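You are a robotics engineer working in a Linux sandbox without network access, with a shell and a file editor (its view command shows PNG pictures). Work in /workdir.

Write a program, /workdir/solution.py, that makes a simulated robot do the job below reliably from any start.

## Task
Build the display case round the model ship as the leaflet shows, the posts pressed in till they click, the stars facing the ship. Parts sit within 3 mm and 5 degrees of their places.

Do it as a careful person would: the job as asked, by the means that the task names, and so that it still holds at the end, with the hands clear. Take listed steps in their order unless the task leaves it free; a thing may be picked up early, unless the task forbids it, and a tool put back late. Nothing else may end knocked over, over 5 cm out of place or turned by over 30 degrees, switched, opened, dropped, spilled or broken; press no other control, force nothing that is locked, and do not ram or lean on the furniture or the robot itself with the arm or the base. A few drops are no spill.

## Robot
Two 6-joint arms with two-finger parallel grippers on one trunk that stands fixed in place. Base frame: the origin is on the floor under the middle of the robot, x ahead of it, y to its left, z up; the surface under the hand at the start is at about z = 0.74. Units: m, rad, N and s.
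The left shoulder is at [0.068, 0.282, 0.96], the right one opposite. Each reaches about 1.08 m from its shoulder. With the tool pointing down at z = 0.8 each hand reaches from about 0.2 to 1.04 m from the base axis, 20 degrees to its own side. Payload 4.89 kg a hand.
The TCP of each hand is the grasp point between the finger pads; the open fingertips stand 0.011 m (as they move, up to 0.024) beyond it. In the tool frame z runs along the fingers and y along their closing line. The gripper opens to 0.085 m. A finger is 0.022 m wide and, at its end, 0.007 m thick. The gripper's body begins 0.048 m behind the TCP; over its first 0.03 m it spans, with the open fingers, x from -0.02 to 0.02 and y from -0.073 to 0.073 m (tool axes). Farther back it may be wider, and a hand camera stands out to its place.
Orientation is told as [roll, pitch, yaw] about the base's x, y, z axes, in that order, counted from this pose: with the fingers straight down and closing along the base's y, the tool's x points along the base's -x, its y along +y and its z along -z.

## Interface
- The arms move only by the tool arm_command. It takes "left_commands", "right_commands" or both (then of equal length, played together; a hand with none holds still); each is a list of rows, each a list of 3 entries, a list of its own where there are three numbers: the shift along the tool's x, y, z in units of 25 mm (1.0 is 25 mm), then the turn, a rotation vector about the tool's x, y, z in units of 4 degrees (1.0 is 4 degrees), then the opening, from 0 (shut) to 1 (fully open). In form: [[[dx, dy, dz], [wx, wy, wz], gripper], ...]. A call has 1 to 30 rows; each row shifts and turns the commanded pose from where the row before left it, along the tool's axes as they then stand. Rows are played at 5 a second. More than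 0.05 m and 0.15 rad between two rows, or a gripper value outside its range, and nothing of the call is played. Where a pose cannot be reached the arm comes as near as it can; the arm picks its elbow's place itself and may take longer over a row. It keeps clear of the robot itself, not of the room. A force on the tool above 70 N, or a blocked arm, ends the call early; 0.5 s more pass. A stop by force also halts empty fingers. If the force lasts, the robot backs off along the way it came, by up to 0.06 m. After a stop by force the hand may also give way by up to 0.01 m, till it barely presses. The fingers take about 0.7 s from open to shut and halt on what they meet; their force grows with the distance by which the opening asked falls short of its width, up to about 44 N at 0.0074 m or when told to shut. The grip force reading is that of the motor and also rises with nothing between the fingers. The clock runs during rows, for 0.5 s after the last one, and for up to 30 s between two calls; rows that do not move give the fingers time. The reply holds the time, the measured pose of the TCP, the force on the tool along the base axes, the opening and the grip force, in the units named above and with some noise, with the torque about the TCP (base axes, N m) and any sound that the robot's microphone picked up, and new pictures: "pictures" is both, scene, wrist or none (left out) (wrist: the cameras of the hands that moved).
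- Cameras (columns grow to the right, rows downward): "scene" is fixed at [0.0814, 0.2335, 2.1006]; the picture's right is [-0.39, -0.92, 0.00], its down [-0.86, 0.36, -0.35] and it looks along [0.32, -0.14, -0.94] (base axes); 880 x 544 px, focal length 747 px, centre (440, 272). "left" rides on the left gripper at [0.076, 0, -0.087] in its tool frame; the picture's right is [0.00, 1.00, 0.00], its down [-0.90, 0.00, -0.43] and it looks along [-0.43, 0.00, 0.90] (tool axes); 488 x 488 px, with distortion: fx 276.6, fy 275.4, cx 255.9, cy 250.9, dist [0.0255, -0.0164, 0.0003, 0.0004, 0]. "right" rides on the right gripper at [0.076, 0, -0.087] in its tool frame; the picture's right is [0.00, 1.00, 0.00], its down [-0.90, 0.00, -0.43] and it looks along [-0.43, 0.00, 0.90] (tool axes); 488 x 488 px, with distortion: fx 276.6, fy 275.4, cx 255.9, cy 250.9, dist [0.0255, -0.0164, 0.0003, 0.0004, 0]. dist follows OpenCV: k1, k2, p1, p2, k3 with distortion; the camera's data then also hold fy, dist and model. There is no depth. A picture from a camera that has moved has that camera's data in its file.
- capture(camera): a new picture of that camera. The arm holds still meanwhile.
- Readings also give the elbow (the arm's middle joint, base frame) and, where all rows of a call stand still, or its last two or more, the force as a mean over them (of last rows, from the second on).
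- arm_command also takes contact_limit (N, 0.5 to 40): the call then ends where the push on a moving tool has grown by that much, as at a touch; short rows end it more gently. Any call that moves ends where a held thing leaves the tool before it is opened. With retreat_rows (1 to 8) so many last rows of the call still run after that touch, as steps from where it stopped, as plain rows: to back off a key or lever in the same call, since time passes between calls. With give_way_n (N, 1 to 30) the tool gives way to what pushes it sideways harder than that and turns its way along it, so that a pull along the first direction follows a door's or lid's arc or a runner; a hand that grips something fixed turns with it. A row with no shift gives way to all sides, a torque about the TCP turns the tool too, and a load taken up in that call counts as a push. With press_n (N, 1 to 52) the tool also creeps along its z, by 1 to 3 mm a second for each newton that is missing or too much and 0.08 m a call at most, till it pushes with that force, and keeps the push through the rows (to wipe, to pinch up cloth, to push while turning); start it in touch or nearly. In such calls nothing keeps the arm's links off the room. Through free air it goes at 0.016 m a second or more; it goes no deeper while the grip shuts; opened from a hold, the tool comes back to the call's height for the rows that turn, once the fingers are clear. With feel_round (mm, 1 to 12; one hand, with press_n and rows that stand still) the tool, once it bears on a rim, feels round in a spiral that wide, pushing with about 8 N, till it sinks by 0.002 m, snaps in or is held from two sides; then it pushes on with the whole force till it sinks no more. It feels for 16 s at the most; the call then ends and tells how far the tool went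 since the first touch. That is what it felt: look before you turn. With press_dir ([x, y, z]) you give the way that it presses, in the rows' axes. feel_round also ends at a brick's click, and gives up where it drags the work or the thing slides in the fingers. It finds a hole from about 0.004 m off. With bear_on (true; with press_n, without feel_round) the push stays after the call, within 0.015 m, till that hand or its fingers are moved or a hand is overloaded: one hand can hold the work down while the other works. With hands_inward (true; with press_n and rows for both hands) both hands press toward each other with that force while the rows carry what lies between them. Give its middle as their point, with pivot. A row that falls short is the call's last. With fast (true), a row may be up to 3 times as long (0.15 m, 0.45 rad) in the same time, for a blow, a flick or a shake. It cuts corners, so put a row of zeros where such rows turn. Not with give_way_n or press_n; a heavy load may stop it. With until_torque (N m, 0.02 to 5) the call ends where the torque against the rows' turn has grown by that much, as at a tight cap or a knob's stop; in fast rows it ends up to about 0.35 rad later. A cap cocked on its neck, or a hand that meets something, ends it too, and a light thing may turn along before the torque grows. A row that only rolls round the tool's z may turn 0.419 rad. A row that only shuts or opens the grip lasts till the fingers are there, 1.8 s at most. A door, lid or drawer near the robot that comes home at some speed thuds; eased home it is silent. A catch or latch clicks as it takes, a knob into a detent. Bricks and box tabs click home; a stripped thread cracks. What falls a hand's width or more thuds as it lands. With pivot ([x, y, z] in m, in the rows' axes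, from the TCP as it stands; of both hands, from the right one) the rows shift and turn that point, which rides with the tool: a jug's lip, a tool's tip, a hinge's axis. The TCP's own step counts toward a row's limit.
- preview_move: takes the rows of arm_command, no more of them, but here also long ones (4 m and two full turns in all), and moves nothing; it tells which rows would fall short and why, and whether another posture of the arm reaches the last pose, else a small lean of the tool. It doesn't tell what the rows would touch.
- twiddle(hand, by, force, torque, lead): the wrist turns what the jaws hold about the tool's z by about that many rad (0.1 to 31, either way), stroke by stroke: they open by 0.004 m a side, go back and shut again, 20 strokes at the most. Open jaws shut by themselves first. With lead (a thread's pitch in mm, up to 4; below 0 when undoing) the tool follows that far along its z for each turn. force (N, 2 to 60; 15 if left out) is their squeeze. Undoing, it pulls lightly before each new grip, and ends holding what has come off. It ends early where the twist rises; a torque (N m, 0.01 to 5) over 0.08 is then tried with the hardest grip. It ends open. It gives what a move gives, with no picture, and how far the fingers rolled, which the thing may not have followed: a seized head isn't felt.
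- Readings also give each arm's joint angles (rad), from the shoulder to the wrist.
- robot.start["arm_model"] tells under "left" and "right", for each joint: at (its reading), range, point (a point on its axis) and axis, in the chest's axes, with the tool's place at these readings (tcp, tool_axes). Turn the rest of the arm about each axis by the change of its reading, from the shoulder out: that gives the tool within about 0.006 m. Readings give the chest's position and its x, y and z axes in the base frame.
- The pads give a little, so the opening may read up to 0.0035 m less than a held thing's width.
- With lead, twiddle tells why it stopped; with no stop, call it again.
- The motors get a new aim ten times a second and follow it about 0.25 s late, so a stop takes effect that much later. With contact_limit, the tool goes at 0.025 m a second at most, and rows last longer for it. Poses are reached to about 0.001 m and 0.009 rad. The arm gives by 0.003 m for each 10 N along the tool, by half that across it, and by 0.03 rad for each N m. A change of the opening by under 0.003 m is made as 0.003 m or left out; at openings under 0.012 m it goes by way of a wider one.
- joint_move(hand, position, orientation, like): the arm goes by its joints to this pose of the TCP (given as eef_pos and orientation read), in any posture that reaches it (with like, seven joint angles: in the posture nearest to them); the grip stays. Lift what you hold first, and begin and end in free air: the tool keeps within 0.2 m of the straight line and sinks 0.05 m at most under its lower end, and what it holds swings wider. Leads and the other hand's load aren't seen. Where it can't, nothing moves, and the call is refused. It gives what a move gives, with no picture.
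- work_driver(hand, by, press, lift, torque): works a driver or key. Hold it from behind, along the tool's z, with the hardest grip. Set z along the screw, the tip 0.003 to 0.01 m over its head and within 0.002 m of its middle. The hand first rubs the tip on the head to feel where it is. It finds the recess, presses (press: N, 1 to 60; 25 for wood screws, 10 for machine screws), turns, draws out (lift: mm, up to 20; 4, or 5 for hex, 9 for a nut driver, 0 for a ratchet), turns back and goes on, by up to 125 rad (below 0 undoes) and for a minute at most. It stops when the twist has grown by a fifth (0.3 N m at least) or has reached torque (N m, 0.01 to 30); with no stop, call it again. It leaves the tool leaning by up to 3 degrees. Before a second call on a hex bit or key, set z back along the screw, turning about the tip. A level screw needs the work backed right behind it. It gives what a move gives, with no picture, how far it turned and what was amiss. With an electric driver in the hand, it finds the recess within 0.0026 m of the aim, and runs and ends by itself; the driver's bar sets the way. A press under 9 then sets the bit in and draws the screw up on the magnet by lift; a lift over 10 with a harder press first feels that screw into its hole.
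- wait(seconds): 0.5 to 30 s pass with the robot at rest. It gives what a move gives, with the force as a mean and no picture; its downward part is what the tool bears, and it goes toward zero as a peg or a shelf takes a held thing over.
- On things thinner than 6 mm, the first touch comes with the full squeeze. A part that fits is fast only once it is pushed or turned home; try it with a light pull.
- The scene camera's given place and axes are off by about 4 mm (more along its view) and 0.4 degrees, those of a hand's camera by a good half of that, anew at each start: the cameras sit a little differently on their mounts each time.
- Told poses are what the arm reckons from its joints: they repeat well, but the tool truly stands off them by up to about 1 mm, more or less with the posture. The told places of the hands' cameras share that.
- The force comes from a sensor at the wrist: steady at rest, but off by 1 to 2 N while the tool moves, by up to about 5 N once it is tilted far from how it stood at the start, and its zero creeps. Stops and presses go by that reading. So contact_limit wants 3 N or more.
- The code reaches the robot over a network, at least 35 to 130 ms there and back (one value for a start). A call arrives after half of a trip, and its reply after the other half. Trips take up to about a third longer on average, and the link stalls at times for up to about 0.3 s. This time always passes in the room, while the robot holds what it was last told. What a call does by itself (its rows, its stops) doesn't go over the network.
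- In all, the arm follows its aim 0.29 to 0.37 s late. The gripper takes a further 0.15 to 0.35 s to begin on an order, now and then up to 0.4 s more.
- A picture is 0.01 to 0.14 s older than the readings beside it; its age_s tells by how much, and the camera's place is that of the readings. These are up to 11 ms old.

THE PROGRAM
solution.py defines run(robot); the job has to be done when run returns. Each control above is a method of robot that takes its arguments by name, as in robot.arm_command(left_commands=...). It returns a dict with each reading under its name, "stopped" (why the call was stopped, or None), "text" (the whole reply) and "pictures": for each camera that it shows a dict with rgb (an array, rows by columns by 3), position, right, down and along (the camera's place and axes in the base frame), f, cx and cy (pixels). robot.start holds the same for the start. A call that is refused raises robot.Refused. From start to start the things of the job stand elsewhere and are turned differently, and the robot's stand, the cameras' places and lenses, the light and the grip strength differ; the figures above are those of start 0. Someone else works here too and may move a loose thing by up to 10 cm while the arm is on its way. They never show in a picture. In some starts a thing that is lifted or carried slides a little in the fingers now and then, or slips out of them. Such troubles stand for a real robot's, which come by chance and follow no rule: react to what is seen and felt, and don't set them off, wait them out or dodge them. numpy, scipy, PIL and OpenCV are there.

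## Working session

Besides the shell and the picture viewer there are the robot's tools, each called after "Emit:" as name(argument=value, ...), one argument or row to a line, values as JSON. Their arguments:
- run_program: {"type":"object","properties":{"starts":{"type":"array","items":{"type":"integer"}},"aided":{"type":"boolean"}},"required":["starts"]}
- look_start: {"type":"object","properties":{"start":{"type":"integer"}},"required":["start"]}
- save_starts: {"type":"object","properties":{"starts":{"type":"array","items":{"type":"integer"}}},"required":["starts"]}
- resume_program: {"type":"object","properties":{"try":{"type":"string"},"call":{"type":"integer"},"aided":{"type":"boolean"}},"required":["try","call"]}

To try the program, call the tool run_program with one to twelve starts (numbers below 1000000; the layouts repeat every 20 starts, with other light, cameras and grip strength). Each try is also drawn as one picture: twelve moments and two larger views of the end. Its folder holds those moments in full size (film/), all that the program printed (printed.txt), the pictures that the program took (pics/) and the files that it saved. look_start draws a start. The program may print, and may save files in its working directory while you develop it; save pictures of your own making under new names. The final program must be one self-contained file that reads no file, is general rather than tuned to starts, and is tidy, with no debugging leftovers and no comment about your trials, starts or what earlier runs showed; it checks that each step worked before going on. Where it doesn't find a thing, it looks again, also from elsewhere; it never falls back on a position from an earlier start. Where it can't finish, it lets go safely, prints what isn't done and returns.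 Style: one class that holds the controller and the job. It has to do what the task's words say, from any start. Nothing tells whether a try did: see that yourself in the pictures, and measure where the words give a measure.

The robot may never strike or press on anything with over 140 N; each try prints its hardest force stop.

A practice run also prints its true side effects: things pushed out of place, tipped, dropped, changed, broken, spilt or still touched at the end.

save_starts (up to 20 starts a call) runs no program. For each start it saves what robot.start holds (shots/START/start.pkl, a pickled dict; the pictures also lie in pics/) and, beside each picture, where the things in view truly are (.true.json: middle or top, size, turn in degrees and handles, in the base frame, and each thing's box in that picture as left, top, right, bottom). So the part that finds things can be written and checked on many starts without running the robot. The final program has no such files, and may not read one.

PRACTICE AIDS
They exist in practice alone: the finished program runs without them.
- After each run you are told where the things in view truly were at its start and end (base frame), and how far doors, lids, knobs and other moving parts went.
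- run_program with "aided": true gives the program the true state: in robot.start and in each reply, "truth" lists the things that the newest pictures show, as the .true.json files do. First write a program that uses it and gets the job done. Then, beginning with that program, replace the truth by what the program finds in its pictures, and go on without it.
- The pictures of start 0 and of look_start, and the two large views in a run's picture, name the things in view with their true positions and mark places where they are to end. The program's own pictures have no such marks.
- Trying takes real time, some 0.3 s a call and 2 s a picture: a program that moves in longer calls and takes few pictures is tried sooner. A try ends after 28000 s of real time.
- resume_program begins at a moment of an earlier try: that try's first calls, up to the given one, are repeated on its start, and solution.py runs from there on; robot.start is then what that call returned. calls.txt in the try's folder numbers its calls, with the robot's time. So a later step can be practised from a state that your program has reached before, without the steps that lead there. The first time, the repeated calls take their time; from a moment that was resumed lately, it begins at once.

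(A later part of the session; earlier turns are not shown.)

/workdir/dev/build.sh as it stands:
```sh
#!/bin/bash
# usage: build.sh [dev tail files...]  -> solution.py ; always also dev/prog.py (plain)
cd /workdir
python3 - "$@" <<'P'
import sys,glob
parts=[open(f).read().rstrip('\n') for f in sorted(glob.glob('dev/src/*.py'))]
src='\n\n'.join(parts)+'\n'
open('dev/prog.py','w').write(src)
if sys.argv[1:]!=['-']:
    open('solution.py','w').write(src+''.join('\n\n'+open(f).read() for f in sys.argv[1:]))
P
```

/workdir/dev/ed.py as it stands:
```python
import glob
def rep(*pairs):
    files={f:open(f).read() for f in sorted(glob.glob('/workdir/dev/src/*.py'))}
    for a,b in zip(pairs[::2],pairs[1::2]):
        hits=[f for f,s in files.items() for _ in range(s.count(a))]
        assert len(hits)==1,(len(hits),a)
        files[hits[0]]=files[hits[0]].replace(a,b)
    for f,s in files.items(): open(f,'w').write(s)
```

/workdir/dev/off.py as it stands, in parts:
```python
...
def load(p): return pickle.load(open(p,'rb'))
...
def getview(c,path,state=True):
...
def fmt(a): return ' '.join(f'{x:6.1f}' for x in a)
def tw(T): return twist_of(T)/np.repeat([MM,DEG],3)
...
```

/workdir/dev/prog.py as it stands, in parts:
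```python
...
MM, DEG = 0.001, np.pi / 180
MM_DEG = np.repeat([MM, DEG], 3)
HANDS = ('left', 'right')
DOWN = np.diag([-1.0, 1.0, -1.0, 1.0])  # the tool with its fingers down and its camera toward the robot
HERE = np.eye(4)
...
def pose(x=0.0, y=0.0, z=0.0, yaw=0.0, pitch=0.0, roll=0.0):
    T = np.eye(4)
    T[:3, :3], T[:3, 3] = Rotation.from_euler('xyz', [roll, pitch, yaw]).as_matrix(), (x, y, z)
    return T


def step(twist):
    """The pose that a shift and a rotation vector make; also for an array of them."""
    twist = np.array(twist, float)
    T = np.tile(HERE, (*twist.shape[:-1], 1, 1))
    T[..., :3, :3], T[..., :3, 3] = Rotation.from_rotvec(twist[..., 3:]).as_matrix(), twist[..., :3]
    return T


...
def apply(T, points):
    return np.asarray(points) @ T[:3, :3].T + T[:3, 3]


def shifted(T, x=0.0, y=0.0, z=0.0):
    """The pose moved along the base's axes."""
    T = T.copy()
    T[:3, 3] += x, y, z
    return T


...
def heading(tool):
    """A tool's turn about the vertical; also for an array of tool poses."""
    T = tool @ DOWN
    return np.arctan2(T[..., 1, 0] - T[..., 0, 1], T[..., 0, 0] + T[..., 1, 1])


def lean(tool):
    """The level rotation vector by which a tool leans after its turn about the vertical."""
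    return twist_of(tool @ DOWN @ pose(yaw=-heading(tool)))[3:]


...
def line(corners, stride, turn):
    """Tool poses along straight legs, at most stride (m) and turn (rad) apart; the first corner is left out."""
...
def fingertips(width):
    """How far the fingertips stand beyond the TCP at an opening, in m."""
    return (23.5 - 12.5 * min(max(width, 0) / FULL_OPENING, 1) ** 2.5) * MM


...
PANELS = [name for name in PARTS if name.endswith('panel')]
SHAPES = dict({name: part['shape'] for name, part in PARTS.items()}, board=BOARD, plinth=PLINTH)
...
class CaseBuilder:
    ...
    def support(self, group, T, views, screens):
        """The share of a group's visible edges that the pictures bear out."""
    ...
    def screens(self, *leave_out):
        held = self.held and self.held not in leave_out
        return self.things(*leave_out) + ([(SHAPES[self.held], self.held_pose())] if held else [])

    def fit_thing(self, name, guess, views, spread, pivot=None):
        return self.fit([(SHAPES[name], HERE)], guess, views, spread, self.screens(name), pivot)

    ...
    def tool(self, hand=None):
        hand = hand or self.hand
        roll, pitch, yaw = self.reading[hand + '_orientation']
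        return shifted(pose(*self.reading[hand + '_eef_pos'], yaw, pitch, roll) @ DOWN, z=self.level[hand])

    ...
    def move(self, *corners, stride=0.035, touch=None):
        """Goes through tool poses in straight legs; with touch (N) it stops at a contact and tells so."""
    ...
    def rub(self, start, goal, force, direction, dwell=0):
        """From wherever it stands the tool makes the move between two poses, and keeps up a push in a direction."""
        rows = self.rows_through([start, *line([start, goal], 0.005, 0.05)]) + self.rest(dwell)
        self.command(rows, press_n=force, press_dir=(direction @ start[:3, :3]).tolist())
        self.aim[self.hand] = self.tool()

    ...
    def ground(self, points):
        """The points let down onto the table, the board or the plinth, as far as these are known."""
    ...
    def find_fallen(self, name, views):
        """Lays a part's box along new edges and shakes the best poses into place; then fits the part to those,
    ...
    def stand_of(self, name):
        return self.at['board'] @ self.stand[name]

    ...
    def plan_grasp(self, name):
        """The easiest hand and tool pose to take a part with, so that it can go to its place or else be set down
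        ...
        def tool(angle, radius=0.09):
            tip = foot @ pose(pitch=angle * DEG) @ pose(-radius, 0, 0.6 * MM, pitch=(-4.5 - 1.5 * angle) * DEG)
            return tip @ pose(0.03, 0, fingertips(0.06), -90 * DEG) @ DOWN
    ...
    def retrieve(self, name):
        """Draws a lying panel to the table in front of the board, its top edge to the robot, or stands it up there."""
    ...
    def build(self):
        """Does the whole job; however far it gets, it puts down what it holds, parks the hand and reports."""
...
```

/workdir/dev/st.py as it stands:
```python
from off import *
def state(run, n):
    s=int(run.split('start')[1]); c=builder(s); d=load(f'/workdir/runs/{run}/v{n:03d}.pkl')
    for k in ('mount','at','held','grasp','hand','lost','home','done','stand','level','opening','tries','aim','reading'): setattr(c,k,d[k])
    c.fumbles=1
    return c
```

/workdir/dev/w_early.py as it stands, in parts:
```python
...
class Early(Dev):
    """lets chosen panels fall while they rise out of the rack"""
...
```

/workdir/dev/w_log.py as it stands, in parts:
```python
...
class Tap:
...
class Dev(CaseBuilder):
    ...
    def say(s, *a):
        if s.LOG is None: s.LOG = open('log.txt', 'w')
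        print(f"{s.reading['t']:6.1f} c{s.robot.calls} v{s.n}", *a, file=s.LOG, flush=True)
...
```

```bash
cd /workdir/dev; sed -n 235,335p src/40_find.py; cat off.py; head -12 w_log.py; cp solution_v6_tested.py ../solution.py; diff src_v6/50_job.py src/50_job.py | head -150
```

```text
            raise RuntimeError('the views of the plinth disagree')
        return views

    def sort_panels(self, views):
        """Tells the panels in the racks apart by their length and by whether the mat shows through them."""
        racks = [self.at['board'] @ rack for rack in RACKS]
        face = np.array([(0, y, z) for y in (-40, -20, 0, 20, 40) for z in (40, 60, 80)]) * MM
        merit = np.zeros((len(PANELS), len(racks)))
        for (i, name), (j, rack) in itertools.product(enumerate(PANELS), enumerate(racks)):
            support = self.fit([(SHAPES[name], HERE)], rack, views, PARTS[name]['loose'], self.things(*PANELS))[1]
            green = self.tint(views, 'green', apply(rack, face)).mean()
            merit[i, j] = support + (1 - green if name == 'starry panel' else green)
        for i, j in zip(*linear_sum_assignment(-merit)):
            self.stand[PANELS[i]] = RACKS[j]

    def survey(self):
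        """Finds all things and calibrates both cameras."""
        self.at.clear()
        self.use('right')
        self.travel(PARKED['right'])
        overview = [self.look(camera) for camera in ('scene', *HANDS)]
        self.at['board'] = self.search('board', self.find_board, overview)
        self.at['plinth'] = self.search('plinth', self.find_plinth, overview)
        self.calibrate('right')
        views = self.calibrate('left')
        board = self.at['board'] = self.fit_thing('board', self.at['board'], views, (3, 3, 0, 0, 0, 0.5))[0]
        for shift, yaw in ((pose(-0.02, 0.225, 0.19), 0), (pose(0, 0.225, 0.14), -90)):
            self.travel(board @ shift @ pose(yaw=yaw * DEG) @ DOWN)
            views.append(self.look())
        self.stand = dict(zip(['ship', *POSTS, 'cover'], [FORECOURT, *HOLDERS, RAILS]))
        self.sort_panels(views)
        self.at.update({name: self.stand_of(name) for name in PARTS if name != 'ship'})
        self.orient_panel('starry panel', views, self.stand_of('starry panel'))
        self.at['ship'] = self.search('ship', self.find_ship, overview)

    def set_plinth(self, plinth):
        """Notes the plinth's pose; the parts that are in go with it."""
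        self.at['plinth'] = plinth
        self.at.update({name: self.place_of(name) for name in self.home})

    def follow_plinth(self, view, pivot):
        """Fits the plinth anew, with the posts that are in."""
        posts = [name for name in POSTS if name in self.home]
        group = [(PLINTH_RIM, HERE)] + [(POST, PARTS[name]['place']) for name in posts]
        screens = self.screens('plinth', *posts)
        plinth, support = self.fit(group, self.at['plinth'], [view], (2, 2, 0, 0, 0, 1), screens, pivot)
        if support < 0.45:
            self.lost['plinth'] = self.at['plinth']
            raise RuntimeError('the plinth is not where it was')
        self.set_plinth(plinth)

    def locate(self, name, views, loose):
        """Fits a part near where it is thought to be; the newest view has to bear that out."""
        guesses = [self.at[name] @ step(self.random.normal(0, loose) * MM_DEG * k) for k in (0, 0, 1, 1)]
        if name == 'ship' and name not in self.home and len(views) == 1 and self.find_ship(views) is not None:
            guesses += [self.find_ship(views)] * 2
        T = max((self.fit_thing(name, guess, views, loose) for guess in guesses), key=lambda fit: fit[1])[0]
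        if self.support([(SHAPES[name], HERE)], T, views[-1:], self.screens(name)) < 0.45:
            self.lose(name, 'is not where it was')
        self.at[name] = T

    def find_base_again(self, views):
        """Searches for the board and the plinth; the parts that wait on the board go with it."""
        board, plinth = self.at['board'], self.at['plinth']
        overview = views + [self.look('scene')]
        self.at['board'] = at_height(self.search('board', self.find_board, overview), board[2, 3])
        self.at.update({name: self.at['board'] @ inv(board) @ self.at[name] for name in PARTS if name in self.at})
        guess = at_height(self.search('plinth', self.find_plinth, overview), plinth[2, 3])
        views = self.look_round(guess[:, 3], OVERHEAD, CLOSE_STATIONS)
        self.set_plinth(self.fit([(PLINTH_RIM, HERE)], guess, views, (5, 5, 0, 0, 0, 3))[0])

    def find_and_confirm(self, name, views):
        """The pose of a part that some views show, if a close look bears it out."""
        finder = self.find_ship if name == 'ship' else functools.partial(self.find_fallen, name)
        rough = finder(views)
        if rough is None:
            return None
        self.at[name] = rough
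        corners = apply(rough, SHAPES[name]['wires'])
        close = self.look_round(corners.mean((0, 1)), corners[..., 2].max() + 0.05, CLOSE_STATIONS)
        guesses = [T for T in (self.at.pop(name), finder(views + close)) if T is not None]
        self.sightings[name] = close if len(close) > 1 else close + views
        T, support = max((self.refit(name, T, self.sightings[name], 6) for T in guesses), key=lambda fit: fit[1])
        return T if support > 0.55 else None

    def find_again(self, name):
        """Searches for a thing, first round where it was last."""
        last = self.lost[name]
        views = self.look_round(last[:, 3], OVERHEAD, STATIONS)
        if name == 'plinth':
            self.find_base_again(views)
        else:
            self.at.pop(name, None)
            self.at[name] = self.search(name, functools.partial(self.find_and_confirm, name), views)
            if name in PANELS:
                self.orient_panel(name, self.sightings[name], last)
        del self.lost[name]
# offline helpers on logged views
import sys; sys.path.insert(0,'/workdir/dev')
import pickle, glob, numpy as np, cv2
from prog import *
from geo import save, grid, gam
def load(p): return pickle.load(open(p,'rb'))
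def builder(s):
    class R:
        start=load(f'/workdir/shots/{s%20}/start.pkl')
    return CaseBuilder(R)
def getview(c,path,state=True):
    d=load(path) if isinstance(path,str) else path; v=dict(d,rgb=d['rgb'].astype(np.float32),screens=[])
    if d['camera'] in HANDS: v['screens']=[(gripper_model(round(d['width']/MM),False),d['carrier'])]
    if 'green' not in v:
        r, g, b = np.log(cv2.GaussianBlur(v['rgb'], (0, 0), 0.7) + 10).transpose(2, 0, 1)
        v.update(green=np.minimum(g - r - 0.15, g - b + 0.15) / 0.15, red=(r - np.maximum(g, b) - 0.7) / 0.4, blue=(b - np.maximum(r, g) - 0.28) / 0.25, warm=r - b)
    if state:
        c.mount=dict(d['mount']); c.at=dict(d['at']); c.held=d['held']; c.grasp=d['grasp']; c.hand=d['hand']
        if d['camera'] in HANDS:
            T=d['carrier']; c.reading=dict(c.reading); h=d['camera']
            c.reading[h+'_eef_pos']=T[:3,3]; c.reading[h+'_orientation']=Rotation.from_matrix((T@DOWN)[:3,:3]).as_euler('xyz'); c.reading[h+'_grip_width']=d['width']
    return v
def tr(v,name): return [t for t in v['truth'] if t['name']==name]
def fmt(a): return ' '.join(f'{x:6.1f}' for x in a)
def tw(T): return twist_of(T)/np.repeat([MM,DEG],3)
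def overlay(c,v,items,f=2,g=0.7,screens=(),crop=None):
    im=cv2.resize(gam(v['rgb'],g),None,fx=f,fy=f,interpolation=cv2.INTER_CUBIC); allp=[]
    P=lambda p:tuple(np.rint(((p+0.5)*f-0.5)*16).astype(int))
    for shape,T in items:
        e=c.edges(v,shape,T,[*items,*screens],T,4)
        if e is None: continue
        miss,h=c.peaks(e['sharp'],1.0); allp.append(e['uv'])
        for uv,t,m,hh in zip(e['uv'],e['tangent'],miss,h):
            col=(0,255,0) if abs(m)<0.5 and hh>.5 else (255,255,0) if abs(m)<1.1 and hh>.5 else (255,0,255)
            cv2.line(im,P(uv-0.45*t),P(uv+0.45*t),col,1,cv2.LINE_AA,4)
    if crop:
        p=np.concatenate(allp) if allp else np.array([[244,244]]); m=(p.min(0)+p.max(0))/2*f; M=np.float32([[1,0,crop[0]/2-m[0]],[0,1,crop[1]/2-m[1]]]).round()
        im=cv2.warpAffine(im,M,crop)
    return np.ascontiguousarray(im[::-1,::-1]) if v['camera']!='scene' else im
def sdir(s): return sorted(glob.glob(f'/workdir/runs/*_start{s}'))[-1]

def old(c,path):
    """a view of the first aided batch"""
    d=load(path); last=d['last']; c.reading=last
    h='scene' if 'dist' not in d else min(HANDS,key=lambda h:norm(np.subtract(last[h+'_eef_pos'],d['position'])))
    if h in HANDS: c.hand=h
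    v=c.view_of(h,d); v['truth']=d['truth']; v['told']=inv(v['carrier'])@c.told_camera(d); return v
import pickle, time, traceback
TN = {'ship': 'model ship', 'post': 'corner post', 'cover': 'clear cover'}
def kind(name): return name.split()[-1]
def tname(name): return TN.get(kind(name)) or {'starry panel': name, 'front panel': 'long clear panel'}.get(name, 'short clear panel')
def F(a): return '[' + ' '.join(f'{x:.1f}' for x in np.ravel(a)) + ']'
def TW(T): return F(twist_of(T) / MM_DEG)
class Tap:
    def __init__(s, robot): s.robot = robot; s.owner = None; s.calls = 0
    def __getattr__(s, k):
        f = getattr(s.robot, k)
        if k in ('start', 'Refused'): return f
        def g(**kw):
51a52,72
>     def draw(self, name, places, opening):
>         """Sets the fingertips on a lying part and draws it through level poses that begin just over it;
>         tells whether there was room for that."""
>         tools = [place @ pose(z=fingertips(opening)) @ DOWN for place in places]
>         way, grasp = line(tools, 0.015, 0.15), inv(tools[0]) @ shifted(self.at[name], z=0.003)
>         if not (self.is_clear(tools[:1], opening, 0) and self.is_clear(way, opening, 0, [(SHAPES[name], grasp)], name)
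>                 and self.in_reach(self.hand, tools, check_way=True)):
>             return False
>         self.set_opening(opening)
>         self.travel(tools[0])
>         for start, goal in zip([tools[0], *way], way):
>             if self.reading[self.hand + '_wrist_force'][2] < 2:
>                 self.rise(-0.04, stride=0.003, touch=3)
>                 self.press(4, rows=2)
>             self.rub(start, goal, 4, DOWN[:3, 2])
>             self.at[name] = goal @ grasp
>             if norm(self.reading[self.hand + '_wrist_force'][:2]) > 7:
>                 break
>         self.rise(0.04, stride=0.01)
>         return True
> 
53c74
<         """Sets the shut fingertips on a lying post and draws it away from what it lies against."""
---
>         """Draws a lying post away from what it lies against."""
55,66c76,120
<         across = np.arctan2(middle[1, 2], middle[0, 2]) % np.pi - np.pi / 2
<         over = pose(*middle[:3, 3], across) @ pose(z=0.012 + fingertips(0)) @ DOWN
<         for side in (1, -1):
<             tool, way = over @ pose(0.005 * side), 0.03 * side * over[:3, 0]
<             drawn = POST, shifted(self.at[name], *way / 2 + [0, 0, 0.003])
<             if self.is_clear([tool], 0, 0) and not any(collide(drawn, thing, 0) for thing in self.things(name)):
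<                 self.set_opening(0.0)
<                 self.travel(shifted(tool, z=0.02))
<                 self.rise(-0.03, stride=0.003, touch=3)
<                 self.press(4, rows=2)
<                 self.move(shifted(self.aim[self.hand], *way), stride=0.003, touch=8)
<                 self.rise(0.04, stride=0.01)
---
>         over = pose(*middle[:3, 3], np.arctan2(middle[1, 2], middle[0, 2]) % np.pi - np.pi / 2) @ pose(z=0.014)
>         any(self.draw(name, [over @ pose(0.005 * side), over @ pose(0.035 * side)], 0.0) for side in (1, -1))
> 
>     def stand_up(self, name, x, y):
>         """With one fingertip pushes a flat panel against the board's edge and swings it up about that edge,
>         till it leans on the finger; then grips it and puts it back in its rack."""
>         def tool(angle, radius=0.09):
>             tip = foot @ pose(pitch=angle * DEG) @ pose(-radius, 0, 0.6 * MM, pitch=(-4.5 - 1.5 * angle) * DEG)
>             return tip @ pose(0.03, 0, fingertips(0.06), -90 * DEG) @ DOWN
>         foot = self.at['board'] @ pose(BOARD_EDGE, y, -0.009)
>         self.use(PARTS[name]['hand'])
>         self.set_opening(0.06)
>         self.travel(shifted(tool(0, BOARD_EDGE - x + 0.06), z=0.02))
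>         self.rise(-0.03, stride=0.002, touch=3)
>         self.rub(self.tool(), at_height(tool(0, 0.093), self.tool()[2, 3]), 2, DOWN[:3, 2])
>         self.rub(tool(0), tool(0), 5, foot[:3, 0], dwell=12)
>         miss = (self.tool() - tool(0))[:3, 3]
>         if norm(miss) < 0.005:
>             foot = shifted(foot, *miss)
>             for angle in range(10, 71, 10):
>                 self.rub(tool(angle - 10), tool(angle), 5, (foot @ pose(pitch=(angle - 5) * DEG))[:3, 0])
>             grip = foot @ pose(-2 * MM, 0, 0.088, -90 * DEG) @ DOWN
>             if not self.move(grip, stride=0.005, touch=6):
>                 self.at[name] = foot @ pose(-2 * MM, yaw=np.pi * (self.at[name][2, 0] < 0))
>                 self.grip(name, grip)
>                 self.set_down()
>                 self.lose(name, 'was stood up and put back in its rack')
>         self.rise(0.04, stride=0.005)
> 
>     def retrieve(self, name):
>         """Draws a lying panel to the table in front of the board, its top edge to the robot, or stands it up there."""
>         middle = inv(self.at['board']) @ self.at[name] @ pose(z=0.045)
>         x, y, z = middle[:3, 3]
>         skew = min((np.arctan2(-T[1, 2], -T[0, 2]) for T in middle @ PARTS[name]['turns']), key=abs)
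>         if -0.16 < x - BOARD_EDGE < -0.044 and -0.2 < y < 0.32 and abs(skew) < 10 * DEG:
>             self.stand_up(name, x, y)
>             return
>         for side, turn, (opening, spot) in itertools.product(
>                 sorted(np.arange(-0.2, 0.21, 0.02), key=abs), (np.clip(skew, -np.pi / 2, np.pi / 2), 0),
>                 ((0.07, 0), (0.02, -0.03), (0.02, 0.03))):
>             lane = BOARD_EDGE - 0.11
>             end = np.clip(y + side + np.copysign(0.17 * turn, 0.1 - y - side), -0.15, 0.28)
>             places = [pose(*place, z + 0.02, yaw) @ pose(y=spot) for *place, yaw in
>                       ((x, y, turn), (x, y + side, turn), (lane, y + side, turn), (lane, end, 0))]
>             if self.draw(name, self.at['board'] @ places, opening):
74a129,130
>             elif name in PANELS:
>                 self.retrieve(name)
82c138
<         """Looks at a part, grips it and lifts it."""
---
>         """Looks at a part, goes to it and takes it."""
93a150,154
>         self.grip(name, tool)
> 
>     def grip(self, name, tool):
>         """Shuts the fingers on a part, with the hand come to a tool pose, and lifts it."""
>         part = PARTS[name]
218,219c279,280
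<             if checked == 'starry panel':
<                 self.at[checked] = self.orient_stars(self.at[checked], [view])
---
>             if checked in PANELS:
>                 self.orient_panel(checked, [view], self.at[checked])
```

```bash
cd /workdir/dev; cat > /tmp/e.py <<'E'
import sys; sys.path.insert(0,'/workdir/dev')
from ed import rep
rep('''            tip = foot @ pose(pitch=angle * DEG) @ pose(-radius, 0, 0.6 * MM, pitch=(-4.5 - 1.5 * angle) * DEG)
''','''            slant = angle + np.interp(angle, (0, 50, 90), (4.5, 20, 0))  # keeps the other finger off the panel
            tip = foot @ pose(pitch=angle * DEG) @ pose(-radius, 0, 0.6 * MM, pitch=-slant * DEG)
''',
'''            for angle in range(10, 71, 10):
                self.rub(tool(angle - 10), tool(angle), 5, (foot @ pose(pitch=(angle - 5) * DEG))[:3, 0])
            grip = foot @ pose(-2 * MM, 0, 0.088, -90 * DEG) @ DOWN
            if not self.move(grip, stride=0.005, touch=6):
''','''            for low, high in itertools.pairwise(np.linspace(0, 70, 9)):
                self.rub(tool(low), tool(high), 5, (foot @ pose(pitch=(low + high) / 2 * DEG))[:3, 0])
            grip = foot @ pose(-2 * MM, 0, 0.085, -90 * DEG) @ DOWN
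            if not self.move(self.aim[self.hand] @ pose(z=0.015), grip, stride=0.005, touch=10):
''')
E
python3 /tmp/e.py; python3 --version; ./build.sh -; ls ../runs | tail -30; for s in 1 4 5 7 9 11 2; do echo "== $s"; grep -E 'DROP|LOST|FOUND|DRAWN|STAND|!!' ../runs/041_start$s/log.txt | cut -c1-200 | head -14; done
```

```text
Python 3.13.15
030_start251
030_start252
030_start253
030_start254
030_start255
031_start14
032_start14
033_start14
034_start14
035_start14
036_start14
037_start14
038_start256
039_start14
040_start14
041_start0
041_start1
041_start10
041_start11
041_start2
041_start3
041_start4
041_start5
041_start6
041_start7
041_start8
041_start9
042_start3
043_start3
044_start3
== 1
 320.8 c171 v32 DROP starry panel [35.4 -6.5 -1.5]
 320.8 c171 v32 !! the starry panel was dropped (forced)
 320.8 c171 v32 LOST starry panel [([0.845, 0.228, 0.818], -91.0, 0)]
 371.2 c192 v42 FOUND starry panel q 0.92 4 views, on board [67.8 228.3 24.3 -0.1 -0.1 -0.8] err [0.4 0.3 0.3] yaw 0.3 tilt 0.1/0
 451.0 c230 v46 DROP right panel [30.8 -4.4 -1.7]
 451.0 c230 v46 !! the right panel was dropped (forced)
 451.0 c230 v46 LOST right panel [([0.729, 0.231, 0.808], -90.0, 37), ([0.754, 0.225, 0.794], -90.0, 2)]
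 500.5 c251 v56 FOUND right panel q 0.67 4 views, on board [-71.5 231.9 20.6 0.7 33.7 0.2] err [2.1 0.1 -1.0] yaw 0.5 tilt 33.8/37
 500.5 c251 v56 !! the right panel lay where no hand could take it
 500.5 c251 v56 LOST right panel [([0.729, 0.231, 0.808], -90.0, 37), ([0.754, 0.225, 0.794], -90.0, 2)]
 556.7 c271 v66 FOUND right panel q 0.67 4 views, on board [-71.2 231.4 22.5 0.1 33.5 0.0] err [2.3 0.1 1.0] yaw 0.1 tilt 33.5/37
 608.9 c303 v66 DRAWN right panel 0.07 ['[-46.4 231.3 80.0 -0.1]', '[-46.4 231.3 80.0 -0.1]', '[-260.0 231.3 80.0 -0.1]', '[-260.0 230.9 80.0 0.1]']
 608.9 c303 v66 !! the right panel lay where no hand could take it
 608.9 c303 v66 LOST right panel [([0.729, 0.231, 0.808], -90.0, 37), ([0.754, 0.225, 0.794], -90.0, 2)]
== 4
 336.9 c175 v32 DROP starry panel [13.0 6.7 0.5]
 336.9 c175 v32 !! the starry panel was dropped (forced)
 336.9 c175 v32 LOST starry panel [([0.809, 0.223, 0.818], -91.0, 0)]
 389.8 c196 v42 FOUND starry panel q 0.92 4 views, on board [80.8 223.6 24.3 0.0 -0.2 -0.9] err [0.1 -0.0 -0.3] yaw 0.0 tilt 0.2/0
 466.7 c228 v46 DROP right panel [31.6 -3.8 0.7]
 466.7 c228 v46 !! the right panel was dropped (forced)
 466.7 c228 v46 LOST right panel [([0.653, 0.225, 0.794], -90.0, 0), ([0.729, 0.236, 0.808], -90.0, 37)]
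 518.7 c249 v56 FOUND right panel q 0.71 4 views, on board [-26.3 236.2 22.9 -0.1 37.2 -0.1] err [0.3 -0.3 -0.8] yaw -0.2 tilt 37.2/37
 518.7 c249 v56 !! the right panel lay where no hand could take it
 518.7 c249 v56 LOST right panel [([0.653, 0.225, 0.794], -90.0, 0), ([0.729, 0.236, 0.808], -90.0, 37)]
 576.7 c269 v66 FOUND right panel q 0.70 4 views, on board [-26.4 236.1 22.7 -0.2 37.1 -0.0] err [0.2 -0.3 -1.0] yaw -0.2 tilt 37.1/37
 576.7 c269 v66 !! the right panel lay where no hand could take it
 589.0 c271 v66 LOST right panel [([0.653, 0.225, 0.794], -90.0, 0), ([0.729, 0.236, 0.808], -90.0, 37)]
 638.7 c291 v76 FOUND right panel q 0.71 4 views, on board [-26.5 236.2 22.8 -0.1 37.1 0.0] err [0.1 -0.2 -0.9] yaw -0.1 tilt 37.1/37
== 5
 111.9 c49 v17 !! the ship slipped out of the fingers
 111.9 c49 v17 LOST ship [([0.584, -0.004, 0.764], -88.0, 0)]
 160.0 c70 v27 FOUND ship q 0.93 4 views, on board [-145.0 4.0 -0.1 -0.1 0.3 91.6] err [-1.4 -0.6 -1.2] yaw -0.4 tilt 0.3/0
 431.5 c217 v44 DROP starry panel [34.4 5.3 1.7]
 431.5 c217 v44 !! the starry panel was dropped (forced)
 431.5 c217 v44 LOST starry panel [([0.804, 0.206, 0.774], -89.0, 90)]
 484.4 c238 v54 FOUND starry panel q 0.95 4 views, on board [121.3 206.5 25.5 127.1 0.7 -126.8] err [-0.0 -0.7 -0.1] yaw -10.6 tilt 90.1/90
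 587.6 c303 v54 DRAWN starry panel 0.07 ['[76.3 205.9 45.4 0.6]', '[76.3 405.9 45.4 0.6]', '[-260.0 405.9 45.4 0.6]', '[-260.0 280.0 45.4 -0.1]']
 587.6 c303 v54 !! the starry panel lay where no hand could take it
 587.6 c303 v54 LOST starry panel [([0.475, 0.271, 0.741], -91.0, 90)]
 637.6 c324 v64 FOUND starry panel q 0.96 4 views, on board [-208.3 269.8 -7.3 -126.7 1.0 126.9] err [-0.6 -0.7 0.3] yaw -4.0 tilt 89.9/90
 637.6 c324 v64 STAND UP starry panel [-253.3 270.5]
 703.5 c352 v65 !! the starry panel was stood up and put back in its rack
 703.5 c352 v65 LOST starry panel [([0.804, 0.225, 0.794], -90.0, 0)]
== 7
 404.9 c220 v35 DROP right panel [23.9 4.6 -0.5]
 404.9 c220 v35 !! the right panel was dropped (forced)
 404.9 c220 v35 LOST right panel [([0.702, 0.225, 0.794], -90.0, 2), ([0.727, 0.23, 0.808], -90.0, 37)]
 456.2 c241 v45 FOUND right panel q 0.65 4 views, on board [149.7 379.8 8.9 -10.3 -34.1 -3.1] err [176.2 158.0 -13.9] yaw 0.1 tilt 35.6/37
 469.1 c244 v46 !! the right panel is not where it was
 469.1 c244 v46 LOST right panel [([0.702, 0.225, 0.794], -90.0, 2), ([0.727, 0.23, 0.808], -90.0, 37)]
 819.0 c374 v108 !! the right panel is nowhere to be seen
 819.0 c374 v108 LOST right panel [([0.702, 0.225, 0.794], -90.0, 2), ([0.727, 0.23, 0.808], -90.0, 37)]
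 874.9 c393 v117 FOUND right panel q 0.68 4 views, on board [292.3 384.4 1.7 -62.0 34.9 153.2] err [315.8 174.2 -28.6] yaw -1.9 tilt 49.6/37
 901.3 c404 v118 !! the right panel was not between the fingers
 901.3 c404 v118 LOST right panel [([0.702, 0.225, 0.794], -90.0, 2), ([0.727, 0.23, 0.808], -90.0, 37)]
1252.7 c534 v180 !! the right panel is nowhere to be seen
1252.7 c534 v180 LOST right panel [([0.702, 0.225, 0.794], -90.0, 2), ([0.727, 0.23, 0.808], -90.0, 37)]
1559.2 c648 v234 !! the right panel is nowhere to be seen
== 9
 211.4 c106 v24 !! the front left post did not go in
 338.5 c176 v33 DROP starry panel [16.6 5.6 -1.3]
 338.5 c176 v33 !! the starry panel was dropped (forced)
 338.5 c176 v33 LOST starry panel [([0.899, 0.226, 0.761], -98.0, 110)]
 390.6 c197 v43 FOUND starry panel q 0.77 4 views, on board [79.6 233.7 28.2 5.9 110.3 -8.9] err [-0.1 0.7 0.6] yaw 8.7 tilt 110.3/110
 390.6 c197 v43 !! the starry panel lay where no hand could take it
 390.6 c197 v43 LOST starry panel [([0.899, 0.226, 0.761], -98.0, 110)]
 450.3 c217 v53 FOUND starry panel q 0.81 4 views, on board [79.8 233.7 27.9 5.9 110.1 -8.8] err [0.1 0.7 0.4] yaw 8.6 tilt 110.1/110
 450.3 c217 v53 !! the starry panel lay where no hand could take it
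 464.4 c219 v53 LOST starry panel [([0.899, 0.226, 0.761], -98.0, 110)]
 515.2 c239 v63 FOUND starry panel q 0.81 4 views, on board [79.7 233.4 28.1 5.9 110.1 -8.6] err [0.1 0.5 0.6] yaw 8.3 tilt 110.1/110
 515.2 c239 v63 !! the starry panel lay where no hand could take it
 529.9 c241 v63 LOST starry panel [([0.899, 0.226, 0.761], -98.0, 110)]
 580.4 c261 v73 FOUND starry panel q 0.78 4 views, on board [79.9 233.4 27.9 5.9 110.1 -8.7] err [0.3 0.5 0.5] yaw 8.3 tilt 110.1/110
== 11
 110.6 c53 v18 !! the ship did not go in
 344.2 c190 v33 DROP starry panel [29.0 5.6 3.0]
 344.2 c190 v33 !! the starry panel was dropped (forced)
 344.2 c190 v33 LOST starry panel [([0.9, 0.234, 0.761], -100.0, 109)]
 394.8 c211 v43 FOUND starry panel q 0.74 4 views, on board [80.1 242.1 27.6 6.8 109.7 -10.1] err [0.3 -0.4 -0.2] yaw 10.3 tilt 109.7/109
 394.8 c211 v43 !! the starry panel lay where no hand could take it
 394.8 c211 v43 LOST starry panel [([0.9, 0.234, 0.761], -100.0, 109)]
 453.3 c231 v53 FOUND starry panel q 0.78 4 views, on board [79.9 242.1 27.3 6.9 109.7 -10.0] err [0.1 -0.3 -0.5] yaw 10.0 tilt 109.7/109
 453.3 c231 v53 !! the starry panel lay where no hand could take it
 467.9 c233 v53 LOST starry panel [([0.9, 0.234, 0.761], -100.0, 109)]
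 517.3 c253 v63 FOUND starry panel q 0.75 4 views, on board [80.2 242.0 27.2 7.0 109.7 -9.9] err [0.4 -0.4 -0.5] yaw 9.8 tilt 109.7/109
 517.3 c253 v63 !! the starry panel lay where no hand could take it
 530.8 c255 v63 LOST starry panel [([0.9, 0.234, 0.761], -100.0, 109)]
 580.1 c275 v73 FOUND starry panel q 0.77 4 views, on board [80.1 242.1 27.4 6.8 109.7 -10.0] err [0.3 -0.3 -0.4] yaw 10.3 tilt 109.7/109
== 2
 384.5 c204 v35 DROP right panel [22.2 6.7 -0.2]
 384.5 c204 v35 !! the right panel was dropped (forced)
 384.5 c204 v35 LOST right panel [([0.653, 0.225, 0.794], -90.0, 0), ([0.729, 0.225, 0.807], -90.0, 37)]
 436.2 c225 v45 FOUND right panel q 0.66 4 views, on board [-22.4 225.6 23.2 0.4 33.5 0.2] err [2.0 -0.2 1.8] yaw 0.3 tilt 33.5/37
 511.7 c269 v45 DRAWN right panel 0.02 ['[2.2 195.4 80.8 -0.6]', '[2.2 315.4 80.8 -0.6]', '[-260.3 315.4 80.8 -0.6]', '[-260.0 250.0 80.8 -0.1]']
 511.7 c269 v45 !! the right panel lay where no hand could take it
 511.7 c269 v45 LOST right panel [([0.452, 0.2, 0.794], -72.0, 2), ([0.514, 0.299, 0.793], -73.0, 16)]
 629.9 c314 v67 FOUND right panel q 0.79 4 views, on board [-226.9 295.6 1.4 -2.3 15.6 16.8] err [-0.4 0.0 -0.3] yaw -0.3 tilt 15.8/16
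 655.8 c322 v68 !! the right panel could not be reached for something in the way
 655.8 c322 v68 LOST right panel [([0.452, 0.2, 0.794], -72.0, 2), ([0.514, 0.3, 0.793], -73.0, 11)]
 708.5 c343 v78 FOUND right panel q 0.77 4 views, on board [-223.3 297.2 1.0 -1.7 11.5 16.4] err [0.1 -0.3 0.1] yaw -0.7 tilt 11.5/11
 743.0 c353 v79 !! the right panel was not between the fingers
 748.5 c355 v79 LOST right panel [([0.447, 0.198, 0.794], -72.0, 0), ([0.512, 0.299, 0.794], -74.0, 9)]
 802.2 c376 v89 FOUND right panel q 0.75 4 views, on board [-224.1 297.2 1.4 -1.2 9.5 16.1] err [-0.1 0.1 -0.2] yaw 0.0 tilt 9.6/9
```

```bash
cd /workdir/dev; cat > /tmp/e.py <<'E'
import sys; sys.path.insert(0,'/workdir/dev')
from ed import rep
rep('''                                          for inset, z in ((28, 62), (24, 45), (15, 75)) for s in (1, -1)]
''','''                                          for inset, z in ((28, 62), (24, 45), (15, 75), (28, 85)) for s in (1, -1)]
''',
'''                    for y in (-0.016, 0, 0.016)]
''','''                    for y in (-0.016, 0, 0.016)]
        if name in PANELS:  # its foot on the rack, its top on its neighbour
            guesses += [self.fit_thing(name, self.stand_of(name) @ pose(z=0.023, pitch=pitch * DEG), views,
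                                       (1, 8, 0.5, 0.1, 0.5, 1))[0] for pitch in (37, -37)]
''',
'''            elif name in PANELS:
''','''            elif name in PANELS and abs(self.at[name][2, 0]) > 0.85:
''',
'''        way, grasp = line(tools, 0.015, 0.15), inv(tools[0]) @ shifted(self.at[name], z=0.003)
''','''        corners = apply(self.at[name], SHAPES[name]['wires'])
        lift = max(self.ground(corners)[..., 2].max() - corners[..., 2].min(), 0) + 0.003
        way, grasp = line(tools, 0.015, 0.15), inv(tools[0]) @ shifted(self.at[name], z=lift)
''')
E
python3 /tmp/e.py; ./build.sh -; cat > t16.py <<'E'
from st import *
import time
for run,n in (('041_start1',56),('041_start1',66),('041_start4',56),('041_start4',66),('041_start2',45),('041_start9',43),('041_start11',43),('041_start5',54)):
    c=state(run,n+1) if 0 else state(run,n)
    log=[l for l in open(f'/workdir/runs/{run}/log.txt') if f' v{n} FOUND' in l][0]
    name=log.split('FOUND ')[1].split(' q ')[0]
    tw_=np.array(log.split('on board [')[1].split(']')[0].split(),float)
    c.at[name]=c.at['board']@step(tw_*MM_DEG); c.lost={}
    t=time.time(); hand,tool=c.plan_grasp(name)
    print(run,n,name,hand,None if hand is None else (fmt((inv(c.at[name])@tool@pose(z=fingertips(0.003)))[:3,3]/MM), fmt(lean(tool)/DEG), heading(tool)/DEG), '%.1f s'%(time.time()-t))
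    if hand is None:
        class Stop(Exception): pass
        def so(w): raise Stop
        c.set_opening=so
        d=c.draw
        def draw(name,places,opening):
            try: return d(name,places,opening)
            except Stop:
                print('   DRAW',opening,[fmt(apply(inv(c.at['board']),p[:3,3])/MM) for p in places]); return True
        c.draw=draw; t=time.time(); c.retrieve(name); print('   %.1f s'%(time.time()-t))
E
python3 t16.py
```

```text
041_start1 56 right panel left ('   0.0   24.0   85.0', ' -15.3   32.8    0.0', np.float64(94.8365807768157)) 1.3 s
041_start1 66 right panel left ('   0.0   24.0   85.0', ' -15.8   32.7   -0.0', np.float64(94.60560798061717)) 1.3 s
041_start4 56 right panel left ('  -0.0   24.0   85.0', ' -32.1   33.6    0.0', np.float64(100.13329191388769)) 1.6 s
041_start4 66 right panel left ('   0.0   24.0   85.0', ' -32.2   33.5   -0.0', np.float64(100.20905188743258)) 1.6 s
041_start2 45 right panel left ('   0.0   24.0   85.0', ' -15.5   32.7   -0.0', np.float64(94.60517653132354)) 1.3 s
041_start9 43 starry panel None None 0.4 s
   DRAW 0.07 [' 121.2  226.6   32.6', ' 121.2  406.6   32.6', '-260.0  406.6   32.6', '-260.0  139.5   32.6']
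   1.8 s
041_start11 43 starry panel None None 0.4 s
   DRAW 0.07 [' 121.7  234.0   32.4', ' 121.7  414.0   32.4', '-260.0  414.0   32.4', '-260.0  146.9   32.4']
   1.9 s
041_start5 54 starry panel None None 0.1 s
   DRAW 0.07 ['  76.3  206.0   45.4', '  76.3  406.0   45.4', '-260.0  406.0   45.4', '-260.0  280.0   45.4']
   1.7 s
```

```bash
cd /workdir/dev; cat > /tmp/e.py <<'E'
import sys; sys.path.insert(0,'/workdir/dev')
from ed import rep
rep('''    spots = [(0, 0, 52.5), (0, 0, 68)] + [(0, s * (half - inset), z)
                                          for inset, z in ((28, 62), (24, 45), (15, 75), (28, 85)) for s in (1, -1)]
''','''    sides = [(0, s * (half - inset), z) for inset, z in ((28, 62), (24, 45), (15, 75)) for s in (1, -1)]
    spots = [(0, 0, 52.5), (0, 0, 68), *sides, (0, 0, 84)]
''')
E
python3 /tmp/e.py; ./build.sh -; python3 t16.py | head -5; cat > t17.py <<'E'
from st import *
import time
for run,n in (('041_start7',41),('041_start7',42),('041_start1',52),('041_start4',52),('041_start2',41)):
    c=state(run,n)
    vs=[getview(c,f'/workdir/runs/{run}/v{k:03d}.pkl',False) for k in range(n-5,n+1)]
    name=list(c.lost)[0]; c.at.pop(name,None)
    t=time.time(); T=c.find_fallen(name,vs)
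    print(run,n,name,None if T is None else (fmt(tw(inv(c.at['board'])@T)), c.support([(SHAPES[name],HERE)],T,vs,c.screens(name))),'%.1f s'%(time.time()-t))
E
python3 t17.py
```

```text
041_start1 56 right panel left ('  -0.0   -0.0   84.0', ' -15.3   32.8   -0.0', np.float64(94.83658077681571)) 0.8 s
041_start1 66 right panel left ('  -0.0   -0.0   84.0', ' -15.8   32.7   -0.0', np.float64(94.60560798061717)) 0.7 s
041_start4 56 right panel left ('  -0.0   -0.0   84.0', ' -32.1   33.6    0.0', np.float64(100.13329191388769)) 0.9 s
041_start4 66 right panel left ('   0.0   -0.0   84.0', ' -32.2   33.5   -0.0', np.float64(100.20905188743258)) 0.9 s
041_start2 45 right panel left ('  -0.0    0.0   84.0', ' -15.5   32.7   -0.0', np.float64(94.60517653132355)) 0.7 s
041_start7 41 right panel (' -78.8  231.0   94.3  170.4   -0.1   57.4', np.float64(0.7297193828788151)) 6.2 s
041_start7 42 right panel (' -78.8  230.8   94.4 -170.5   -0.0  -57.4', np.float64(0.692016833669844)) 6.0 s
041_start1 52 right panel (' -75.8  231.6   23.7    0.2   38.2   -0.1', np.float64(0.7302811755307905)) 6.0 s
041_start4 52 right panel (' -28.6  235.9   25.1  -60.9   -0.1 -169.3', np.float64(0.8065346117302922)) 6.0 s
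041_start2 41 right panel (' -26.1  224.8   22.9  -55.7   -0.4 -171.2', np.float64(0.7111269573681629)) 6.0 s
```

```bash
cd /workdir/dev; cat > w_res2.py <<'E'
import glob
def run(robot):
    now = robot.start
    def key(p):
        d = pickle.load(open(p, 'rb')); return abs(d['reading']['t'] - now['t']) + 100 * norm(np.subtract(d['reading']['left_eef_pos'], now['left_eef_pos']))
    path = min(CANDS, key=key); d = pickle.load(open(path, 'rb')); s = int(path.split('_start')[1].split('/')[0])
    first = pickle.load(open(f'/workdir/shots/{s % 20}/start.pkl', 'rb'))
    tap = Tap(robot); tap.start = first
    c = Early(tap); tap.owner = c; c.reading = now; c.plan = {}
    for k in ('mount', 'at', 'held', 'grasp', 'hand', 'lost', 'home', 'done', 'stand', 'level', 'opening', 'tries'): setattr(c, k, d[k])
    c.aim = {h: c.tool(h) for h in HANDS}; c.survey = lambda: None; c.fumbles = 0
    c.say('resumed', path, key(path))
    name = list(c.lost)[0]; u = c.undone; c.undone = lambda: u() if name in u() else []
    c.build()
E
cat > w_c.py <<'E'
ATTEMPTS = 8
CANDS = [f'/workdir/runs/{r}/v{n:03d}.pkl' for r, n in (('041_start4', 47), ('041_start1', 47), ('041_start7', 36), ('041_start2', 36), ('041_start9', 34), ('041_start11', 34), ('019_start149', 45))]
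E
python3 - <<'E'
import pickle
exec(open('/workdir/dev/w_c.py').read())
for p in CANDS:
    d=pickle.load(open(p,'rb')); print(p,d['calls'],list(d['lost']),d['held'])
E
./build.sh dev/w_log.py dev/w_early.py dev/w_c.py dev/w_res2.py
```

```text
/workdir/runs/041_start4/v047.pkl 231 ['right panel'] None
/workdir/runs/041_start1/v047.pkl 233 ['right panel'] None
/workdir/runs/041_start7/v036.pkl 223 ['right panel'] None
/workdir/runs/041_start2/v036.pkl 207 ['right panel'] None
/workdir/runs/041_start9/v034.pkl 179 ['starry panel'] None
/workdir/runs/041_start11/v034.pkl 193 ['starry panel'] None
/workdir/runs/019_start149/v045.pkl 148 ['front left post'] None
```

Emit:
resume_program(
  try="041_start4",
  call=231,
  aided=true,
)

```text
start 4: the program ran to its end; ended at 906 s after 163 calls; force stops 0; side effects: none; picture: runs/045_start4/film.png
truly, at the start (base frame, m): model ship middle [0.824, 0.42, 0.764], turned 102.0 degrees; short clear panel middle [0.653, 0.225, 0.794], turned -90.0 degrees; short clear panel middle [0.703, 0.225, 0.794], turned -90.0 degrees; long clear panel middle [0.753, 0.225, 0.794], turned -90.0 degrees; starry panel middle [0.803, 0.225, 0.794], turned -90.0 degrees; clear cover middle [0.778, -0.25, 0.772], turned -90.0 degrees; corner post middle [0.628, -0.165, 0.808], turned -90.0 degrees; corner post middle [0.628, -0.225, 0.808], turned -90.0 degrees; corner post middle [0.628, -0.285, 0.808], turned -90.0 degrees; corner post middle [0.628, -0.345, 0.808], turned -90.0 degrees; black plinth middle [0.723, 0.0, 0.774], turned -90.0 degrees; project board middle [0.728, 0.0, 0.756], turned -90.0 degrees
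truly, at the end (base frame, m): model ship middle [0.723, -0.008, 0.806], turned -90.0 degrees; short clear panel middle [0.653, 0.225, 0.794], turned -90.0 degrees; short clear panel middle [0.724, -0.087, 0.818], turned 180.0 degrees; long clear panel middle [0.752, 0.225, 0.794], turned -90.0 degrees; starry panel middle [0.779, 0.0, 0.818], turned -90.0 degrees; clear cover middle [0.778, -0.25, 0.772], turned -90.0 degrees; corner post middle [0.779, 0.086, 0.817], turned -90.0 degrees; corner post middle [0.667, 0.085, 0.817], turned -90.0 degrees; corner post middle [0.779, -0.086, 0.817], turned -90.0 degrees; corner post middle [0.667, -0.087, 0.817], turned -90.0 degrees
545 s: the right panel was not between the fingers
624 s: the right panel was not between the fingers
792 s: the right panel was set down for a new grip
The display case is built.
```

Emit:
resume_program(
  try="041_start7",
  call=223,
  aided=true,
)

```text
start 7: the program ran to its end; ended at 981 s after 206 calls; force stops 0; side effects: none; picture: runs/046_start7/film.png
truly, at the start (base frame, m): model ship middle [0.622, 0.092, 0.764], turned -134.0 degrees; short clear panel middle [0.703, 0.225, 0.794], turned -90.0 degrees; short clear panel middle [0.753, 0.225, 0.794], turned -90.0 degrees; long clear panel middle [0.803, 0.225, 0.794], turned -90.0 degrees; starry panel middle [0.853, 0.225, 0.794], turned -90.0 degrees; clear cover middle [0.828, -0.25, 0.772], turned -90.0 degrees; corner post middle [0.678, -0.165, 0.808], turned -90.0 degrees; corner post middle [0.678, -0.225, 0.808], turned -90.0 degrees; corner post middle [0.678, -0.285, 0.808], turned -90.0 degrees; corner post middle [0.678, -0.345, 0.808], turned -90.0 degrees; black plinth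 middle [0.773, 0.0, 0.774], turned -90.0 degrees; project board middle [0.778, 0.0, 0.756], turned -90.0 degrees
truly, at the end (base frame, m): model ship middle [0.774, -0.008, 0.806], turned -90.0 degrees; short clear panel middle [0.702, 0.225, 0.794], turned -90.0 degrees; short clear panel middle [0.749, 0.231, 0.777], turned -90.0 degrees; long clear panel middle [0.803, 0.225, 0.794], turned -90.0 degrees; starry panel middle [0.829, -0.001, 0.818], turned -90.0 degrees; clear cover middle [0.828, -0.25, 0.772], turned -90.0 degrees; corner post middle [0.83, 0.086, 0.817], turned -89.0 degrees; corner post middle [0.718, 0.086, 0.817], turned -90.0 degrees; corner post middle [0.829, -0.086, 0.817], turned -90.0 degrees; corner post middle [0.717, -0.086, 0.817], turned -90.0 degrees
491 s: the right panel was not between the fingers
578 s: the right panel was not between the fingers
648 s: the right panel is not where it was
735 s: the right panel was not between the fingers
788 s: the right panel lay where no hand could take it
845 s: the right panel lay where no hand could take it
907 s: the right panel lay where no hand could take it
969 s: the right panel lay where no hand could take it
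Not done: right panel, left panel, front panel, cover
```

Emit:
resume_program(
  try="041_start9",
  call=179,
  aided=true,
)

```text
start 9: the program ran to its end; ended at 875 s after 245 calls; force stops 0; side effects: none; picture: runs/047_start9/film.png
truly, at the start (base frame, m): model ship middle [0.698, 0.379, 0.764], turned -13.0 degrees; short clear panel middle [0.703, 0.225, 0.794], turned -90.0 degrees; short clear panel middle [0.753, 0.225, 0.794], turned -90.0 degrees; long clear panel middle [0.803, 0.225, 0.794], turned -90.0 degrees; starry panel middle [0.853, 0.225, 0.794], turned -90.0 degrees; clear cover middle [0.828, -0.25, 0.772], turned -90.0 degrees; corner post middle [0.678, -0.165, 0.808], turned -90.0 degrees; corner post middle [0.678, -0.225, 0.808], turned -90.0 degrees; corner post middle [0.678, -0.285, 0.808], turned -90.0 degrees; corner post middle [0.678, -0.345, 0.808], turned -90.0 degrees; black plinth middle [0.773, 0.0, 0.774], turned -90.0 degrees; project board middle [0.778, 0.0, 0.756], turned -90.0 degrees
truly, at the end (base frame, m): model ship middle [0.775, -0.009, 0.806], turned -90.0 degrees; short clear panel middle [0.703, 0.225, 0.794], turned -90.0 degrees; short clear panel middle [0.753, 0.225, 0.794], turned -90.0 degrees; long clear panel middle [0.803, 0.225, 0.794], turned -90.0 degrees; starry panel middle [0.831, -0.001, 0.818], turned 90.0 degrees; clear cover middle [0.828, -0.25, 0.772], turned -90.0 degrees; corner post middle [0.831, 0.085, 0.817], turned -90.0 degrees; corner post middle [0.719, 0.085, 0.817], turned -90.0 degrees; corner post middle [0.831, -0.087, 0.817], turned -90.0 degrees; corner post middle [0.719, -0.087, 0.817], turned -90.0 degrees
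497 s: the starry panel lay where no hand could take it
585 s: the starry panel lay where no hand could take it
762 s: the starry panel was stood up and put back in its rack
The display case is built.
```

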